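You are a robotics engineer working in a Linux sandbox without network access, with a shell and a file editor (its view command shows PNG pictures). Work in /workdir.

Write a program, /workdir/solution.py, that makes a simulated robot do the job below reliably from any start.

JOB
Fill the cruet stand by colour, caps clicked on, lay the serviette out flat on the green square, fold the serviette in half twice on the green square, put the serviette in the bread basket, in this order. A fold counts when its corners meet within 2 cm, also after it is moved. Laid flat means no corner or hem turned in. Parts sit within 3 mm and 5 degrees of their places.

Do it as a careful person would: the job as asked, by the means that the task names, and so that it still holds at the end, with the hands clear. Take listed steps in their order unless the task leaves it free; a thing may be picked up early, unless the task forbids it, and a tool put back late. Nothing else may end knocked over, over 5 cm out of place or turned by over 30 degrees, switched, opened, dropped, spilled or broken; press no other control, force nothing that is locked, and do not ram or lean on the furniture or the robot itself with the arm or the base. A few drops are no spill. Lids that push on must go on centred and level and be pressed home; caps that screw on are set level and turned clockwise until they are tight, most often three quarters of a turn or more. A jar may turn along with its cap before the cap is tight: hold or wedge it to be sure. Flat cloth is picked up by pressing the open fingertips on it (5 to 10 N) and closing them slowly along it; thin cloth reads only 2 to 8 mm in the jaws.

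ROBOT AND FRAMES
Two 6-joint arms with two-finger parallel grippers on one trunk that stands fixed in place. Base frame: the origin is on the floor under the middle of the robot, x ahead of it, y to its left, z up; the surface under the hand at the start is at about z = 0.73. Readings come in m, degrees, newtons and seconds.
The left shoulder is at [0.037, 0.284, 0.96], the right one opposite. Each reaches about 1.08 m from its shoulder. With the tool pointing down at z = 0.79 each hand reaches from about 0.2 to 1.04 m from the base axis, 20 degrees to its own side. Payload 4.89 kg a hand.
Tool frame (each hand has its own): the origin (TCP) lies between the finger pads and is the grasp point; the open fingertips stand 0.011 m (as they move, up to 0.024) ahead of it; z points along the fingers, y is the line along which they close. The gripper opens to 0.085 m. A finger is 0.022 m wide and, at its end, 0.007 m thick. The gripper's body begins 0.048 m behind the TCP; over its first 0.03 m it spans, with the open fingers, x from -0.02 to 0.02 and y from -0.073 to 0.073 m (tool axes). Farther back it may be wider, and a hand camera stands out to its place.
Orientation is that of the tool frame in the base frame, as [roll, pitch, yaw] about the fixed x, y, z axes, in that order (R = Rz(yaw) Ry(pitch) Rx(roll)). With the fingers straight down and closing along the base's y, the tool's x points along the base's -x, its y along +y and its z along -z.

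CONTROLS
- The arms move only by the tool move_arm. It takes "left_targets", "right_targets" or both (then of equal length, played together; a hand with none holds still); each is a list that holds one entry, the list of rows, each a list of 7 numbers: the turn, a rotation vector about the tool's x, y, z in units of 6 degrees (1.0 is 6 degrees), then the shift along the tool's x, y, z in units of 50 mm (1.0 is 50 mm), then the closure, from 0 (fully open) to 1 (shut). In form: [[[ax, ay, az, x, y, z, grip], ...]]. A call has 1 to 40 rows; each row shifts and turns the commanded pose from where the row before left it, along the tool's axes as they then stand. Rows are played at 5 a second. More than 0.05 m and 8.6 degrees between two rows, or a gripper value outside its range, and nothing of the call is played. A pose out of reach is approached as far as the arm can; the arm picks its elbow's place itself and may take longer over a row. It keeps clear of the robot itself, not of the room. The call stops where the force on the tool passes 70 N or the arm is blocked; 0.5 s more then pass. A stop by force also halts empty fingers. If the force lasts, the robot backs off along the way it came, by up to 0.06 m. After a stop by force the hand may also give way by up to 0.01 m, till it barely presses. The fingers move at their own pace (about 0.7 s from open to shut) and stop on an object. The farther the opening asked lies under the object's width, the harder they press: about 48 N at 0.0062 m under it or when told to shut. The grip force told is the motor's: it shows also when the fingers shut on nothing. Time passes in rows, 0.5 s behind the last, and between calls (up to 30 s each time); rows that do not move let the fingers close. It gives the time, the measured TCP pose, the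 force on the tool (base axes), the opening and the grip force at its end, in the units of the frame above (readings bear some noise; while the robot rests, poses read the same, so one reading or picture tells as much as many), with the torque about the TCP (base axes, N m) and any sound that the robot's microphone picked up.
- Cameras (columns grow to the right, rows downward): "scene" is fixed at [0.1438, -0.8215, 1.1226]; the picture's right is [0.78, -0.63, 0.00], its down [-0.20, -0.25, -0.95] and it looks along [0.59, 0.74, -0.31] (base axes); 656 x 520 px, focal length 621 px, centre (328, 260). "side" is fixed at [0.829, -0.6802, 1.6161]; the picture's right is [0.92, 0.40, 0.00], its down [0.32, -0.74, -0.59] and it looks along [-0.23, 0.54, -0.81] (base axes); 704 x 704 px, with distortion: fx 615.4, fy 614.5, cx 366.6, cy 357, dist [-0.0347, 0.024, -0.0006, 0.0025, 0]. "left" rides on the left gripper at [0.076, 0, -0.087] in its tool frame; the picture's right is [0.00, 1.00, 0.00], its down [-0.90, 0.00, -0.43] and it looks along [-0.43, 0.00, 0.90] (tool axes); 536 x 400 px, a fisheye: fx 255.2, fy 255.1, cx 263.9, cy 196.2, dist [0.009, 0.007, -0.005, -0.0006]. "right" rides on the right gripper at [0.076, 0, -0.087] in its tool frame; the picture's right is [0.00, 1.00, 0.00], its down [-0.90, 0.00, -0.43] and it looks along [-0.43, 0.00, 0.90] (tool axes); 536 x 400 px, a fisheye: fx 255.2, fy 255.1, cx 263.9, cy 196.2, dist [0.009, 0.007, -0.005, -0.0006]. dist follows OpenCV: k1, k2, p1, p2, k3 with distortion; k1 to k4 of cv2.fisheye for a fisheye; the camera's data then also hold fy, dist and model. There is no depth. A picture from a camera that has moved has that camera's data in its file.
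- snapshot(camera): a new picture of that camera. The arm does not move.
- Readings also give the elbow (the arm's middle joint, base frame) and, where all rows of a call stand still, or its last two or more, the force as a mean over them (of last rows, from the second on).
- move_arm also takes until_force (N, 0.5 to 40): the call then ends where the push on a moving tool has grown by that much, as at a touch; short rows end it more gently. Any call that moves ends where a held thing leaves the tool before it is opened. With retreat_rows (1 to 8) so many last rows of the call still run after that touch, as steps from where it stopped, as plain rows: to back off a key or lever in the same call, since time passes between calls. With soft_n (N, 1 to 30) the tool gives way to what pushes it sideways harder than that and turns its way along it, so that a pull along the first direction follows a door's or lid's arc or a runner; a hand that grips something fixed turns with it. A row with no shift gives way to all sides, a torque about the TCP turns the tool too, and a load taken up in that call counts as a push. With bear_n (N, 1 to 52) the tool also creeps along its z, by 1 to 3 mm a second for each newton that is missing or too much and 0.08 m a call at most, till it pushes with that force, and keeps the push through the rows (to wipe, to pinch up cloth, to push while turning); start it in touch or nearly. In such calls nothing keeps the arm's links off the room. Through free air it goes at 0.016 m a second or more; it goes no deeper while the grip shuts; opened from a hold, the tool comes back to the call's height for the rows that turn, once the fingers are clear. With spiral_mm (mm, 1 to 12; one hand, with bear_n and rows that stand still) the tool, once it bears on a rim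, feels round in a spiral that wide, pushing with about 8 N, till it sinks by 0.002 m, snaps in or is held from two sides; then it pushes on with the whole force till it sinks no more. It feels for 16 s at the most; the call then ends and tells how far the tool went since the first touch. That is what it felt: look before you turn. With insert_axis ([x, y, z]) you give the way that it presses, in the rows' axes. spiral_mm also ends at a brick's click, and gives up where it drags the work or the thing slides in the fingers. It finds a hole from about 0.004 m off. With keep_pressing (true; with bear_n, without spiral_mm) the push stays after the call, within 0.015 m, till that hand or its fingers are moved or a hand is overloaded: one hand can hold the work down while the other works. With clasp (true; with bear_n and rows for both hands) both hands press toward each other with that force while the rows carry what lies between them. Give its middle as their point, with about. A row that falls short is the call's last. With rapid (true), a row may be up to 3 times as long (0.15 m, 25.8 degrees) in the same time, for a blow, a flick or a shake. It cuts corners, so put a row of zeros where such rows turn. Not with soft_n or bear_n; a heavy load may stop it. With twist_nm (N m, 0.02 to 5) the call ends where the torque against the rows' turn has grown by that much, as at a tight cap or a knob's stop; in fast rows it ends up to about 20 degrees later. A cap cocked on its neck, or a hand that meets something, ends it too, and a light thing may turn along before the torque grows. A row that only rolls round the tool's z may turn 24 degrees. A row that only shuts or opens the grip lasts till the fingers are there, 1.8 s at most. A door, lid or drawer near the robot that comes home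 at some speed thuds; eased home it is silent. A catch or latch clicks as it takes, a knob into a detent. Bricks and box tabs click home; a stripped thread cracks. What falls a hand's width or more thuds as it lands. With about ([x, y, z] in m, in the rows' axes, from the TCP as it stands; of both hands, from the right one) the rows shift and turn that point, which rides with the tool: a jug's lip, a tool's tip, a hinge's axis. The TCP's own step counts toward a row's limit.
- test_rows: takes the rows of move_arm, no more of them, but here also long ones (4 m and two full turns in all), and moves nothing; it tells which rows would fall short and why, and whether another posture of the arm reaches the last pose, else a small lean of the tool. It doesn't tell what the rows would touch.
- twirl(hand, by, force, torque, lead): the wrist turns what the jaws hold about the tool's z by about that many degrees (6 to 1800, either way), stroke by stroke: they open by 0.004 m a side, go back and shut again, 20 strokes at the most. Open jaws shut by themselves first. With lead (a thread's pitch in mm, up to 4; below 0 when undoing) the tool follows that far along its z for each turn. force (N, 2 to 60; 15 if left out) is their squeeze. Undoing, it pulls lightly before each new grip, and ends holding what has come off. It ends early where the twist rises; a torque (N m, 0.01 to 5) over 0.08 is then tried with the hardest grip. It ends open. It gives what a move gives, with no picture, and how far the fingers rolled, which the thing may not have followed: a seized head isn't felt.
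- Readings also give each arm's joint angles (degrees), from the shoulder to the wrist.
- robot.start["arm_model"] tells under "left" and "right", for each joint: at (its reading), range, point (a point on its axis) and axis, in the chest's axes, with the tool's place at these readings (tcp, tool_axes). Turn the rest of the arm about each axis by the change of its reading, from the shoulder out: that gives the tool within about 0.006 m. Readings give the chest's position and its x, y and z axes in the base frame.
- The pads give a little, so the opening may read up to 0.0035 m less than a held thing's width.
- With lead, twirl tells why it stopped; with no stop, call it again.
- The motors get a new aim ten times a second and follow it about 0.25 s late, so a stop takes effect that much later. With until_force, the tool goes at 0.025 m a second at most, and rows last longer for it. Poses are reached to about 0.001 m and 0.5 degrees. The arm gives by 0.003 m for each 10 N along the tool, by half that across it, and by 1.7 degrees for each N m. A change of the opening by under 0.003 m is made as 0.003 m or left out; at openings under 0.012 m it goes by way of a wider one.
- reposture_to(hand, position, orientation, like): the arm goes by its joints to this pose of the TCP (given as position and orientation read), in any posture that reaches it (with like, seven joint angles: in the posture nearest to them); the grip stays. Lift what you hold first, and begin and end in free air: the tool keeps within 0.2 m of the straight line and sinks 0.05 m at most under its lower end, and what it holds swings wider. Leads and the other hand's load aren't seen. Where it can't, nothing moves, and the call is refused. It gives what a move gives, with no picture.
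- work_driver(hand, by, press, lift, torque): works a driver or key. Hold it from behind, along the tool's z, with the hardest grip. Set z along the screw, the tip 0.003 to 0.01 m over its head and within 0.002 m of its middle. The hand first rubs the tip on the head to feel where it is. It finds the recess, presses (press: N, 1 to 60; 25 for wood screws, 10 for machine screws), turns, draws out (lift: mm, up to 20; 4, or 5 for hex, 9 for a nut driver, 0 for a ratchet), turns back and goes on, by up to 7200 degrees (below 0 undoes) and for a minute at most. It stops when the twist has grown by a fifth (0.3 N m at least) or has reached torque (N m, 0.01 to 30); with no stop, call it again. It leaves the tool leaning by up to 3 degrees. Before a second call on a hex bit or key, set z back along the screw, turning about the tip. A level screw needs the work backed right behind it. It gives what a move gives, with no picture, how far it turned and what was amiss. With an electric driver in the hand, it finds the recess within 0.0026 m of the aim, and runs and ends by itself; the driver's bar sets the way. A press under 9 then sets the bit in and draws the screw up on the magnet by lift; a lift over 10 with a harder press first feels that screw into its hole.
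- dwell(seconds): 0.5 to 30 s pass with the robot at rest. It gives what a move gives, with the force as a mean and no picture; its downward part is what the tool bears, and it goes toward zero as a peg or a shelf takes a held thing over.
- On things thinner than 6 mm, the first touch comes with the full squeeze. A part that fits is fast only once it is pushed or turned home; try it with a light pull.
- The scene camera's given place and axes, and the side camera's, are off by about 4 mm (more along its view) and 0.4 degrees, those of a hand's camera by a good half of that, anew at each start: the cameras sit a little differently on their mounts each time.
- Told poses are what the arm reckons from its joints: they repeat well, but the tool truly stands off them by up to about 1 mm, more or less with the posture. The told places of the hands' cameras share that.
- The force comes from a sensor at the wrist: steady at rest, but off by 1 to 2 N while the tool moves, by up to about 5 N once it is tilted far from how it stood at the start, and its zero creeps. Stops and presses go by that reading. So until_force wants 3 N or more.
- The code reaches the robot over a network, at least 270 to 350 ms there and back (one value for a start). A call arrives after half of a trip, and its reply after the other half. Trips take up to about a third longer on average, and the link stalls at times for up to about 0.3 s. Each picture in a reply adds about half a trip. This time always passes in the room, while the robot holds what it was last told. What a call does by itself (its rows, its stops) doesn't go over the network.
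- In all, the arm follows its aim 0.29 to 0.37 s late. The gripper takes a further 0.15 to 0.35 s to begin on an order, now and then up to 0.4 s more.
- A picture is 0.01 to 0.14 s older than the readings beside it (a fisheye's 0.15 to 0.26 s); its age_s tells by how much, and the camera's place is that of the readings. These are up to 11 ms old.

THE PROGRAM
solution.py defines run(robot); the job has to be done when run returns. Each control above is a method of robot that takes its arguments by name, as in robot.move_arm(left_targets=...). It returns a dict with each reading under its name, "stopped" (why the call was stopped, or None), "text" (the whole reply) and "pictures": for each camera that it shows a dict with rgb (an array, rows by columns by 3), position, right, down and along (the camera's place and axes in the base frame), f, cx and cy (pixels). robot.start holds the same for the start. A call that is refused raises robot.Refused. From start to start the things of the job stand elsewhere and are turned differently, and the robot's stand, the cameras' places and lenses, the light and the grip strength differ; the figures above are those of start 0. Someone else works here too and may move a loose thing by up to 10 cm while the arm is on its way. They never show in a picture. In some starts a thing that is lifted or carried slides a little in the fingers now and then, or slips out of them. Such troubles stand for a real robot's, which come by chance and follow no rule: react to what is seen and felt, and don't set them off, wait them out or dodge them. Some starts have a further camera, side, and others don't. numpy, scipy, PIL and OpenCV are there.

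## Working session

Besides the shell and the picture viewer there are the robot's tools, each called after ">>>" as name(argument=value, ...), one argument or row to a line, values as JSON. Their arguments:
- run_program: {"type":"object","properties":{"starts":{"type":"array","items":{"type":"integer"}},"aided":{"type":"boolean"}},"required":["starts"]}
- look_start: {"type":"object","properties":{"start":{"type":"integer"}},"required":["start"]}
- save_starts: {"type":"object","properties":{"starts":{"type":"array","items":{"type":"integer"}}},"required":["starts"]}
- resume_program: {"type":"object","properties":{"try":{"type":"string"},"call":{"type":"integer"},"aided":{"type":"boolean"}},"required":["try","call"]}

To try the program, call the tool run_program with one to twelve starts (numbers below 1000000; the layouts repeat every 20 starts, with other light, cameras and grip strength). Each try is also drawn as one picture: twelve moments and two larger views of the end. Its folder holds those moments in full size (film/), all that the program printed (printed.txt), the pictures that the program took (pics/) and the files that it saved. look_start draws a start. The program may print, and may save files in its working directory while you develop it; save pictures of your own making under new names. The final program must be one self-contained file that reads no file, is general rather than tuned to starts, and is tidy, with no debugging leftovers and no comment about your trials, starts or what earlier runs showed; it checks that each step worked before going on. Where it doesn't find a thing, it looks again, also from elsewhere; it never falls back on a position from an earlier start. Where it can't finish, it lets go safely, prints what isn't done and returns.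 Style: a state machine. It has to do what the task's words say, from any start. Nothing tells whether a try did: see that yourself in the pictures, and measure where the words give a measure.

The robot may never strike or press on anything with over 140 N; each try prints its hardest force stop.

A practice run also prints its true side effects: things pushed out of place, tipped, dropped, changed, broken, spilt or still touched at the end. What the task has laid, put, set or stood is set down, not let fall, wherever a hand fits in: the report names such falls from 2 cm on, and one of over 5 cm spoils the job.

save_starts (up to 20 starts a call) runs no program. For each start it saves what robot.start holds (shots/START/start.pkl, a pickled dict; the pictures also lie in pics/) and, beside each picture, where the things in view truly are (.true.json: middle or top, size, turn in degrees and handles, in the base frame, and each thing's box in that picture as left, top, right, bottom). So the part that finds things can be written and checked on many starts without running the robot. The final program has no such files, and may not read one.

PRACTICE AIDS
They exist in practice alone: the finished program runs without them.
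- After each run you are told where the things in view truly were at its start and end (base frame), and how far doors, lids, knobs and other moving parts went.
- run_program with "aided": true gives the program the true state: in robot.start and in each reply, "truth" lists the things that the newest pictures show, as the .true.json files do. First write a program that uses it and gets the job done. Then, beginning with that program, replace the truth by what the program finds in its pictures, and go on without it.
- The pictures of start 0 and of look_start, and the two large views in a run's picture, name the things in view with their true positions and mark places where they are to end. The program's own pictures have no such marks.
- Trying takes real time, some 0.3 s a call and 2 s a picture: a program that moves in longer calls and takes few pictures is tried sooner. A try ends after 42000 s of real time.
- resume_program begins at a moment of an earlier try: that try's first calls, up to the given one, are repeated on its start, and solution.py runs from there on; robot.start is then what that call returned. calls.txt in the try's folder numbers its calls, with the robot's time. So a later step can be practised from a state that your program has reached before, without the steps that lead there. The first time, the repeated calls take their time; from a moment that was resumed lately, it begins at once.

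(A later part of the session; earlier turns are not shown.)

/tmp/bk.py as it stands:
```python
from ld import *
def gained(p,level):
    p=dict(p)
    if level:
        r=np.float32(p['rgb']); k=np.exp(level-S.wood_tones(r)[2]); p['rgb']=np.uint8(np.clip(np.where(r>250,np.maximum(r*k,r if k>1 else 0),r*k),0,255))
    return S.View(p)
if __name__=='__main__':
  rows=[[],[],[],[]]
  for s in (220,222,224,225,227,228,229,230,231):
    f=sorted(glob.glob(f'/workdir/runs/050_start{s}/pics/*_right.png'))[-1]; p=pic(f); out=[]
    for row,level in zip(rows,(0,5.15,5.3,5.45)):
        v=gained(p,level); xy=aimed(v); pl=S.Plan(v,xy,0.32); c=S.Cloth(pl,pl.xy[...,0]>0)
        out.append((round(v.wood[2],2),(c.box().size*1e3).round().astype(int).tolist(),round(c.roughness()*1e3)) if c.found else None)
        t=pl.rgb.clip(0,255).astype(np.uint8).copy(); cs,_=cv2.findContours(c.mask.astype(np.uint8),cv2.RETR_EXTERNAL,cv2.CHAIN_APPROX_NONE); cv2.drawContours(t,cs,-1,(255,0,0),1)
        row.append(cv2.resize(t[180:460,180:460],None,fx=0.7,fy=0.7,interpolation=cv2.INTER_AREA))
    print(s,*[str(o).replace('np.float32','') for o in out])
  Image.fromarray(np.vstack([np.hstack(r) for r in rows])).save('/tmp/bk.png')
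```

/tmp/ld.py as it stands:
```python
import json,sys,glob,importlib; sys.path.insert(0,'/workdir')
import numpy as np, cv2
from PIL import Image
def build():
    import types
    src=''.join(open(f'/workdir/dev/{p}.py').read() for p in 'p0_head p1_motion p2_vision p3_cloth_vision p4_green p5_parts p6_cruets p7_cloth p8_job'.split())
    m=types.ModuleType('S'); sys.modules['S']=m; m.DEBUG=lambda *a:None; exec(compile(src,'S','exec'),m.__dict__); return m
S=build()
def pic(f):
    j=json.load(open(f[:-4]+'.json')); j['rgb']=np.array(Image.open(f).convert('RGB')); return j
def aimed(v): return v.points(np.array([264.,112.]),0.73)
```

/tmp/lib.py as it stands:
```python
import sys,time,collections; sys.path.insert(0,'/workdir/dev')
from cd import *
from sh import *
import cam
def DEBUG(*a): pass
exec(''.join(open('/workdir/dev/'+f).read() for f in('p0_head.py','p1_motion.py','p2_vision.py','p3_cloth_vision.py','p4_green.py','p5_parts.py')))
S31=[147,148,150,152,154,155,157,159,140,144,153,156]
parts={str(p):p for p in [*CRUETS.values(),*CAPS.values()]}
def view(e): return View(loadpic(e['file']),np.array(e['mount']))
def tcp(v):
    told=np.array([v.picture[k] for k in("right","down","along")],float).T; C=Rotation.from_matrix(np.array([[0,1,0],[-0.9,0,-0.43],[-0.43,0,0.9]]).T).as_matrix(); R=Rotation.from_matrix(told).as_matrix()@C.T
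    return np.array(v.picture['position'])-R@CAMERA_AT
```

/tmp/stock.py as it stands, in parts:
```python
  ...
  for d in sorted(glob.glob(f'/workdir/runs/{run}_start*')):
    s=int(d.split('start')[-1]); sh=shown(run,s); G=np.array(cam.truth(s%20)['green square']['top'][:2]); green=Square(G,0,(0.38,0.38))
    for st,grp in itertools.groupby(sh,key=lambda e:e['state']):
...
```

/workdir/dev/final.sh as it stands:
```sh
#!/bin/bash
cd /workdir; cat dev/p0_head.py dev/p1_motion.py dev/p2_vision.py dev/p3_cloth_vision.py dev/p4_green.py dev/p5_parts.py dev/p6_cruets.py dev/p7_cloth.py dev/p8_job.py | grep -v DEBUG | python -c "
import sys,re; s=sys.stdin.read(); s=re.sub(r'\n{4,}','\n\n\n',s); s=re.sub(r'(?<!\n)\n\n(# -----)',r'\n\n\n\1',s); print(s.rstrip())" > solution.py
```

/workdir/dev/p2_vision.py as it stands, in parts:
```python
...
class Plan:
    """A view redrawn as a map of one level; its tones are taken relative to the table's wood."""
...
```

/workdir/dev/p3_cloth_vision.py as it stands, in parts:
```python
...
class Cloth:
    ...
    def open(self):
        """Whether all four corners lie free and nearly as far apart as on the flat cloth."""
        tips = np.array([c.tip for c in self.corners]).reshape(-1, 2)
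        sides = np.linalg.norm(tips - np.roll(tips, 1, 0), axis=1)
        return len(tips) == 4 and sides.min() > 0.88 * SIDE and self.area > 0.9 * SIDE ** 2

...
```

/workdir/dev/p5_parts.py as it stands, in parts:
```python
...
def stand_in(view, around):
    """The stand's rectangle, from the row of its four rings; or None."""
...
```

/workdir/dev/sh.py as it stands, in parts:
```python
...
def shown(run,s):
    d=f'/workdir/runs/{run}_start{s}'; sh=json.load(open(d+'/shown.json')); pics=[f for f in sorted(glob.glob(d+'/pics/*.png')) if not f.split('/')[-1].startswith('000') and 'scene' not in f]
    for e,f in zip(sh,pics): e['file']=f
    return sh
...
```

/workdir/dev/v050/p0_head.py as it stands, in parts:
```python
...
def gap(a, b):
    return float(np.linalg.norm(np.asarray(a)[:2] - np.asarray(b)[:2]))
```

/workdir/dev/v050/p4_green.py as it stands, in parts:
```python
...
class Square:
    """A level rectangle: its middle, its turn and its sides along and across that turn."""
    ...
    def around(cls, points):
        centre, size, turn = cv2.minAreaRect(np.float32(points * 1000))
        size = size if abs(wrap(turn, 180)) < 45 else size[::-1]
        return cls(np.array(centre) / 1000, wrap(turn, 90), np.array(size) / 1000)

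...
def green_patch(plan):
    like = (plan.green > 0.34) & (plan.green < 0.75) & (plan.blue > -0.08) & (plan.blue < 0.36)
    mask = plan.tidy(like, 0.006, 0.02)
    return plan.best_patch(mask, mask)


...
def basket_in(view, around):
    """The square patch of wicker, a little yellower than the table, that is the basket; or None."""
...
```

>>> resume_program(
  try="050_start226",
  call=276,
  aided=true,
)

```text
start 226: the program ran to its end; ended at 582 s after 4 calls; force stops 0; side effects: none; picture: runs/053_start226/film.png
truly, at the start (base frame, m): cruet stand middle [0.595, -0.428, 0.742], turned -93.0 degrees; oil cruet middle [0.502, -0.518, 0.78], turned 84.0 degrees; vinegar cruet middle [0.5, -0.297, 0.78], turned -91.0 degrees; salt cruet middle [0.506, -0.378, 0.757], turned 110.0 degrees; pepper cruet middle [0.482, -0.454, 0.757], turned -108.0 degrees; oil cap middle [0.45, -0.362, 0.739], turned -65.0 degrees; vinegar cap middle [0.4, -0.486, 0.739], turned 48.0 degrees; salt cap middle [0.392, -0.54, 0.739], turned -14.0 degrees; pepper cap middle [0.446, -0.202, 0.739], turned 38.0 degrees; serviette middle [0.571, -0.112, 0.746], its own corners [[0.562, -0.04, 0.73], [0.495, -0.11, 0.731], [0.567, -0.246, 0.731], [0.692, -0.115, 0.731]], 34% lying open; green square top [0.6, 0.25, 0.73], turned -90.0 degrees; basket top [0.753, -0.428, 0.734], turned -91.0 degrees; bread basket middle [0.753, -0.428, 0.75], turned -91.0 degrees
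truly, at the end (base frame, m): cruet stand middle [0.596, -0.428, 0.742], turned -93.0 degrees; oil cruet middle [0.601, -0.335, 0.788], turned 81.0 degrees; vinegar cruet middle [0.598, -0.401, 0.788], turned -93.0 degrees; salt cruet middle [0.595, -0.465, 0.765], turned 56.0 degrees; pepper cruet middle [0.592, -0.525, 0.765], turned -111.0 degrees; oil cap middle [0.601, -0.335, 0.838], turned -67.0 degrees; vinegar cap middle [0.598, -0.401, 0.838], turned 46.0 degrees; salt cap middle [0.595, -0.465, 0.793], turned -17.0 degrees; pepper cap middle [0.592, -0.525, 0.793], turned 33.0 degrees; serviette middle [0.498, 0.269, 0.731], its own corners [[0.644, 0.201, 0.735], [0.353, 0.197, 0.727], [0.353, 0.192, 0.723], [0.646, 0.203, 0.731]], 50% lying open; green square top [0.6, 0.25, 0.73], turned -90.0 degrees; basket top [0.753, -0.428, 0.734], turned -91.0 degrees; bread basket middle [0.753, -0.428, 0.75], turned -91.0 degrees
{'left': Pose(p=array([0.3542, 0.3145, 0.7498]), yaw=11.848773268292348, lean=(np.float64(10.564389981602464), np.float64(-50.91562387950864)), opening=0.0605), 'right': Pose(p=array([0.3545, 0.2163, 0.7608]), yaw=167.80447407337124, lean=(np.float64(10.55529980662453), np.float64(51.0206713720572)), opening=0.0596)}
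left [0.4804, 0.6197, 1.0611] [0.4801 0.62   1.06  ]
right [0.4796, -0.3793, 1.0616] [ 0.4801 -0.38    1.06  ]
```

```bash
cd /workdir; cut -c1-200 runs/053_start226/log.txt; sleep 240; cat /tmp/stock.txt | cut -c1-150; pgrep -f stock.py; dev/final.sh; python -c "import solution"; awk 'length>125' solution.py; python -m pyflakes solution.py 2>&1 | head
```

```text
#1 t12 c569.6 mv   L[0.3542, 0.3145, 0.7498] F[2.0, 0.2, 0.7] w0.0605 left hand out of reach, approached as far as the arm can: row 1 (row 1: the arm would meet the robot's body; short by 0.043 m and 
#2 t29 c571.3 mv   L[0.354, 0.3443, 0.75] F[1.6, 0.0, 1.6] w0.0403
#3 t75 c575.6 mv   L[0.4804, 0.6197, 1.0611] F[-0.4, 0.1, -0.2] w0.0403
#4 t116 c581.4 mv   R[0.4796, -0.3793, 1.0616] F[0.3, -0.9, 0.4] w0.04
Traceback (most recent call last):
  File "/tmp/stock.py", line 22, in <module>
    print(run,s,grp[0]['n'],len(grp),ok,len(c.missing()),'err',round(err*1e3,1),'free',(c.free_spot(c.missing()[0])-c.stand.centre).round(2),out)
                                                                                        ~~~~~~~~~~~^^^^^^^^^^^^^^^^
  File "<string>", line 307, in free_spot
  File "<string>", line 307, in <genexpr>
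AttributeError: 'NoneType' object has no attribute 'reaches'
python3.13: No module named pyflakes
```

```bash
cd /tmp; sed -i "s/,'free',(c.free_spot(c.missing()\[0\])-c.stand.centre).round(2),out)/,out,flush=True)/" stock.py; timeout 560 python stock.py 048 2>&1 | cut -c1-150
```

```text
048 202 28 3 True 8 err 1.8 
048 204 26 3 True 8 err 1.1 
048 204 131 3 True 2 err 73.1 
048 204 154 3 True 2 err 80.8 
048 208 26 3 True 8 err 1.2 
048 208 82 3 True 4 err 1.0 
048 210 28 3 True 8 err 2.1 
048 210 80 3 True 6 err 2.0 
048 210 88 3 True 6 err 2.0 
048 210 169 3 True 2 err 0.9 
048 211 27 7 False 8 err 1.2  oil cruet cand 0.67 d6; oil cruet cand 0.48 d602; oil cruet cand 0.47 d655; oil cruet cand 0.43 d455;
048 213 30 3 True 8 err 1.0 
048 213 119 3 True 3 err 1.2 
048 214 28 3 True 8 err 1.7 
048 214 120 3 True 2 err 1.5 
048 214 161 3 True 1 err 2.1 
048 214 192 7 True 1 err 1.6 
048 214 231 7 True 1 err 1.4 
048 215 26 3 True 8 err 2.3 
048 216 26 3 True 8 err 1.0 
048 217 26 3 True 8 err 1.8 
048 218 26 4 True 8 err 2.2 
048 219 26 3 True 8 err 1.5 
048 219 55 3 True 8 err 1.6 
048 219 133 3 True 4 err 1.4 
```

```bash
cat > /tmp/sg.py <<'E'
from ld import *
from bk import gained
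import re
for s in range(220,232):
    d=f'/workdir/runs/050_start{s}'
    T={}
    for f in glob.glob(f'/workdir/shots/{s%20}/pics/*.true.json'):
        j=json.load(open(f)); j=j if isinstance(j,list) else j.get('things',j)
        for t in j: T[t['name']]=t
    L=sorted(glob.glob(d+'/pics/*_left.png'))[1]; R=sorted(glob.glob(d+'/pics/*_right.png'))[1:]
    out=[]
    for level in (0,5.35):
        v=gained(pic(L),level); pl=S.Plan(v,aimed(v),0.45,0.73,0.002); sq=S.Square.around(pl.xy[S.green_patch(pl)])
        g=round(S.gap(sq.centre,T['green square']['top'])*1e3)
        v=gained(pic(R[0]),level); b=S.basket_in(v,aimed(v)); b=b and round(S.gap(b.centre,T['basket']['top'])*1e3)
        st=None
        for f in R[1:4]:
            v=gained(pic(f),level); x=S.stand_in(v,aimed(v))
            if x: st=round(S.gap(x.centre,T['cruet stand']['centre'])*1e3); break
        out.append((g,b,st))
    print(s,out,flush=True)
E
cd /tmp; timeout 500 python sg.py
```

```text
220 [(37, 1, 4), (37, 8, 4)]
221 [(32, 3, 2), (32, 3, 2)]
222 [(30, 10, 4), (30, 10, 4)]
223 [(1, 7, 2), (1, 7, 2)]
224 [(1, 6, 2), (2, 8, 3)]
225 [(32, 3, 3), (32, 13, 1)]
226 [(1, 6, 2), (1, 6, 2)]
227 [(33, 4, 7), (33, 14, 7)]
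228 [(3, 6, 3), (3, 14, 3)]
229 [(7, 3, 3), (7, 3, 3)]
230 [(36, 4, 2), (36, 17, 2)]
231 [(8, 8, 4), (8, 10, 4)]
```

```bash
cd /workdir; grep -n "STATE\|  D " runs/048_start204/log.txt | cut -c1-160 | sed -n 55,135p; python - <<'E'
import json
sh=json.load(open('/workdir/runs/048_start204/shown.json'))
for e in sh:
    if 125<e['n']<175: print(e['n'],e['state'],{k:v['centre'] for k,v in e['truth'].items() if k in('salt cap','pepper cap')})
E
```

```text
153:STATE press_cap  call 91
157:  D proud -0.5 
159:STATE pick_part oil cap call 95
163:  D pre vinegar cap 80 [-0.2  1. ]
166:STATE place_part vinegar cap call 99
167:  D carry [12, 12, 12, 12, 23, 27, 30, 30, 67, 67, 67]
170:  D sits [-0.8 -0.2]
171:  D carry [75, 120, 120]
174:  D hover vinegar cap [-0.2 -0.6]
177:  D short 1.6 1.6
179:  D snap 0.1
182:STATE press_cap  call 108
186:  D proud -0.5 
188:STATE pick_part vinegar cap call 112
192:  D pre salt cap 0 [1.5 0.8]
195:STATE place_part salt cap call 116
196:  D carry [12, 48, 67, 67, 67, 67, 67, 67, 67, 67, 67]
198:STATE put_back  call 117
202:STATE find_stand  call 119
208:  D stand 1.0
215:  D sightings 16
216:STATE take_stock  call 129
224:  D salt cap 108 0.98 3 0.3 [np.float64(1.02), np.float64(0.93), np.float64(0.75)]
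225:  D pepper cap 524 0.9 3 0.0 [np.float64(0.92), np.float64(1.02), np.float64(1.0)]
226:STATE pick_part salt cap call 135
230:  D pre salt cap -30 [ 1.5 -0.1]
233:STATE place_part salt cap call 139
234:  D carry [12, 12, 12, 12, 12, 12, 12, 12, 12, 12, 33, 36]
236:STATE put_back  call 140
240:STATE find_stand  call 142
246:  D stand 1.0
253:  D sightings 16
254:STATE take_stock  call 152
262:  D salt cap 97 1.0 3 1.0 [np.float64(1.02), np.float64(0.89), np.float64(0.67)]
263:  D pepper cap 604 0.93 3 0.2 [np.float64(0.9), np.float64(1.02), np.float64(1.0)]
264:STATE pick_part salt cap call 158
268:  D pre salt cap 80 [-0.   3.4]
271:STATE place_part salt cap call 162
272:  D carry [12, 12, 12, 12, 12, 12, 33]
275:  D sits [-0.5  0.1]
276:  D carry [75, 75, 75]
279:  D hover salt cap [-0.2  0.4]
283:  D short 8.9 8.8
284:STATE turn_over  call 169
301:STATE pick_part salt cap call 184
305:  D pre salt cap 110 [-1.2 -0.6]
308:STATE place_part salt cap call 188
309:  D carry [12, 12, 12, 12, 12, 12, 12, 12, 13, 13, 13, 13, 13, 13, 12, 12, 36]
311:  D carry [60, 75, 75, 75]
314:  D hover salt cap [0.2 0. ]
317:  D short 1.0 1.0
319:  D snap -0.4
322:STATE press_cap  call 196
326:  D proud -0.7 
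328:STATE pick_part salt cap call 200
332:  D pre pepper cap 20 [-0.7 -0.1]
335:STATE place_part pepper cap call 204
336:  D carry [13, 13, 12, 12, 13, 52, 52, 52, 52, 52, 52, 48]
339:  D sits [-0.4 -0.2]
340:  D carry [75, 75]
343:  D hover pepper cap [ 0.4 -0. ]
346:  D short 0.8 0.8
348:  D snap -0.7
351:STATE press_cap  call 213
355:  D proud -0.8 
357:STATE pick_part pepper cap call 217
358:STATE check_stand  call 217
361:  D doubtful []
362:STATE check_cloth  call 219
370:STATE spread  call 224
380:STATE check_cloth  call 232
387:STATE spread  call 236
396:STATE check_cloth  call 243
401:STATE spread  call 245
410:STATE check_cloth  call 252
415:STATE spread  call 254
424:STATE check_cloth  call 261
429:STATE spread  call 263
448:STATE check_cloth  call 278
454:STATE spread  call 281
464:STATE check_cloth  call 289
127 find_stand {'salt cap': [0.414, -0.464, 0.739], 'pepper cap': [0.448, -0.147, 0.739]}
129 find_stand {'salt cap': [0.414, -0.464, 0.739], 'pepper cap': [0.448, -0.147, 0.739]}
131 take_stock {'salt cap': [0.414, -0.464, 0.739], 'pepper cap': [0.448, -0.147, 0.739]}
133 take_stock {'salt cap': [0.414, -0.464, 0.739], 'pepper cap': [0.448, -0.147, 0.739]}
135 take_stock {'salt cap': [0.414, -0.464, 0.739], 'pepper cap': [0.448, -0.147, 0.739]}
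137 pick_part {'salt cap': [0.414, -0.464, 0.739], 'pepper cap': [0.448, -0.147, 0.739]}
144 find_stand {'salt cap': [0.485, -0.444, 0.739], 'pepper cap': [0.448, -0.147, 0.739]}
146 find_stand {'salt cap': [0.485, -0.444, 0.739], 'pepper cap': [0.448, -0.147, 0.739]}
148 find_stand {'salt cap': [0.485, -0.444, 0.739], 'pepper cap': [0.448, -0.147, 0.739]}
150 find_stand {'salt cap': [0.485, -0.444, 0.739], 'pepper cap': [0.448, -0.147, 0.739]}
152 find_stand {'salt cap': [0.485, -0.444, 0.739], 'pepper cap': [0.448, -0.147, 0.739]}
154 take_stock {'salt cap': [0.485, -0.444, 0.739], 'pepper cap': [0.448, -0.147, 0.739]}
156 take_stock {'salt cap': [0.485, -0.444, 0.739], 'pepper cap': [0.448, -0.147, 0.739]}
158 take_stock {'salt cap': [0.485, -0.444, 0.739], 'pepper cap': [0.448, -0.147, 0.739]}
160 pick_part {'salt cap': [0.485, -0.444, 0.739], 'pepper cap': [0.448, -0.147, 0.739]}
164 place_part {'salt cap': [0.511, -0.326, 0.772], 'pepper cap': [0.448, -0.147, 0.739]}
166 place_part {'salt cap': [0.6, -0.307, 0.814], 'pepper cap': [0.448, -0.147, 0.739]}
```

```bash
cd /tmp; sed -e "s/s=int(d.split('start')\[-1\]);/s=int(d.split('start')[-1])\n    if s not in (204,211): continue\n    pass;/" -e "s/        out=''/        out=str({str(p):(xy.round(3).tolist(),T[str(p)]['centre'],T[str(p)]['foot_top_z']) for p,xy in c.loose.items()} if len(c.loose)<4 else '')/" stock.py > stock2.py; python stock2.py 048; grep -n "  D \|STATE" /workdir/runs/048_start211/log.txt | head -40 | cut -c1-200
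```

```text
048 204 26 3 True 8 err 1.1 
048 204 131 3 True 2 err 73.1 {'salt cap': ([0.485, -0.445], [0.414, -0.464, 0.739], [0.73, 0.748]), 'pepper cap': ([0.448, -0.146], [0.448, -0.147, 0.739], [0.73, 0.748])}
048 204 154 3 True 2 err 80.8 {'salt cap': ([0.494, -0.364], [0.485, -0.444, 0.739], [0.73, 0.748]), 'pepper cap': ([0.448, -0.147], [0.448, -0.147, 0.739], [0.73, 0.748])}
048 211 27 7 False 8 err 1.2  oil cruet cand 0.67 d6; oil cruet cand 0.48 d602; oil cruet cand 0.47 d655; oil cruet cand 0.43 d455;
1:STATE survey  call 0
17:STATE find_stand  call 15
23:  D stand 1.0
30:  D sightings 16
31:STATE take_stock  call 25
39:  D oil cruet 568 0.71 0 None [np.float64(0.59), np.float64(0.55), np.float64(0.6)]
40:  D vinegar cruet 625 0.96 3 0.2 [np.float64(0.81), np.float64(1.03), np.float64(0.81)]
41:  D salt cruet 181 0.85 3 0.8 [np.float64(1.02), np.float64(0.88), np.float64(0.91)]
42:  D pepper cruet 655 0.78 3 0.2 [np.float64(0.84), np.float64(0.72), np.float64(0.73)]
43:  D oil cap 861 0.97 3 0.4 [np.float64(0.91), np.float64(1.0), np.float64(0.98)]
44:  D vinegar cap 405 1.0 3 0.3 [np.float64(1.02), np.float64(0.88), np.float64(1.06)]
45:  D salt cap 231 0.94 2 1.0 [np.float64(0.89), np.float64(1.0), np.float64(1.06)]
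46:  D pepper cap 665 0.97 3 0.1 [np.float64(0.92), np.float64(0.95), np.float64(1.02)]
49:  D oil cruet 731 0.87 1 None [np.float64(0.59), np.float64(0.55), np.float64(0.6), np.float64(0.79)]
50:  D vinegar cruet 768 0.96 4 0.2 [np.float64(0.81), np.float64(1.03), np.float64(0.81), np.float64(0.75)]
51:  D salt cruet 199 0.85 4 0.8 [np.float64(1.02), np.float64(0.88), np.float64(0.91), np.float64(0.89)]
52:  D pepper cruet 892 0.83 4 0.2 [np.float64(0.84), np.float64(0.72), np.float64(0.73), np.float64(0.72)]
53:  D oil cap 930 0.97 4 0.4 [np.float64(0.91), np.float64(1.0), np.float64(0.98), np.float64(0.87)]
54:  D vinegar cap 588 1.0 4 0.3 [np.float64(1.02), np.float64(0.88), np.float64(1.06), np.float64(1.02)]
55:  D salt cap 241 1.0 3 0.5 [np.float64(0.89), np.float64(1.0), np.float64(1.06), np.float64(0.98)]
56:  D pepper cap 869 0.97 3 0.1 [np.float64(0.92), np.float64(0.95), np.float64(1.02), np.float64(0.98)]
59:  D oil cruet 842 0.87 1 None [np.float64(0.59), np.float64(0.55), np.float64(0.6), np.float64(0.79), 0]
60:  D vinegar cruet 964 0.96 5 0.2 [np.float64(0.81), np.float64(1.03), np.float64(0.81), np.float64(0.75), np.float64(0.72)]
61:  D salt cruet 230 0.85 5 0.8 [np.float64(1.02), np.float64(0.88), np.float64(0.91), np.float64(0.89), np.float64(1.02)]
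62:  D pepper cruet 995 0.83 4 0.2 [np.float64(0.84), np.float64(0.72), np.float64(0.73), np.float64(0.72), np.float64(1.02)]
63:  D oil cap 1028 0.97 5 0.3 [np.float64(0.91), np.float64(1.0), np.float64(0.98), np.float64(0.87), np.float64(0.79)]
64:  D vinegar cap 756 1.0 4 0.3 [np.float64(1.02), np.float64(0.88), np.float64(1.06), np.float64(1.02), np.float64(0.79)]
65:  D salt cap 258 1.0 3 0.5 [np.float64(0.89), np.float64(1.0), np.float64(1.06), np.float64(0.98), np.float64(0.79)]
66:  D pepper cap 985 0.98 4 0.1 [np.float64(0.92), np.float64(0.95), np.float64(1.02), np.float64(0.98), np.float64(1.02)]
69:  D oil cruet 859 0.87 1 None [np.float64(0.59), np.float64(0.55), np.float64(0.6), np.float64(0.79), np.float64(1.02), 0]
70:  D vinegar cruet 964 0.96 5 0.2 [np.float64(0.81), np.float64(1.03), np.float64(0.81), np.float64(0.75), np.float64(0.72), 0]
71:  D salt cruet 230 0.85 5 0.8 [np.float64(1.02), np.float64(0.88), np.float64(0.91), np.float64(0.89), np.float64(1.02), 0]
72:  D pepper cruet 1089 0.83 4 0.2 [np.float64(0.84), np.float64(0.72), np.float64(0.73), np.float64(0.72), np.float64(1.02), 0]
73:  D oil cap 1122 0.97 5 0.3 [np.float64(0.91), np.float64(1.0), np.float64(0.98), np.float64(0.87), np.float64(0.79), 0]
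74:  D vinegar cap 756 1.0 4 0.3 [np.float64(1.02), np.float64(0.88), np.float64(1.06), np.float64(1.02), np.float64(0.79), 0]
75:  D salt cap 258 1.0 3 0.5 [np.float64(0.89), np.float64(1.0), np.float64(1.06), np.float64(0.98), np.float64(0.79), 0]
76:  D pepper cap 1095 0.98 4 0.1 [np.float64(0.92), np.float64(0.95), np.float64(1.02), np.float64(0.98), np.float64(1.02), 0]
79:  D oil cruet 1057 0.87 1 None [np.float64(0.59), np.float64(0.55), np.float64(0.6), np.float64(0.79), np.float64(1.02), 0, 0]
80:  D vinegar cruet 964 0.96 5 0.2 [np.float64(0.81), np.float64(1.03), np.float64(0.81), np.float64(0.75), np.float64(0.72), 0, 0]
81:  D salt cruet 230 0.85 5 0.8 [np.float64(1.02), np.float64(0.88), np.float64(0.91), np.float64(0.89), np.float64(1.02), 0, 0]
```

```bash
cd /workdir; dev/final.sh; python -c "import solution"; awk 'length>125' solution.py; grep -c DEBUG solution.py; cp solution.py dev/tidy054.py; mkdir -p dev/v054; cp dev/p0_head.py dev/p1_motion.py dev/p2_vision.py dev/p3_cloth_vision.py dev/p4_green.py dev/p5_parts.py dev/p6_cruets.py dev/p7_cloth.py dev/p8_job.py dev/v054/
```

```text
0
```

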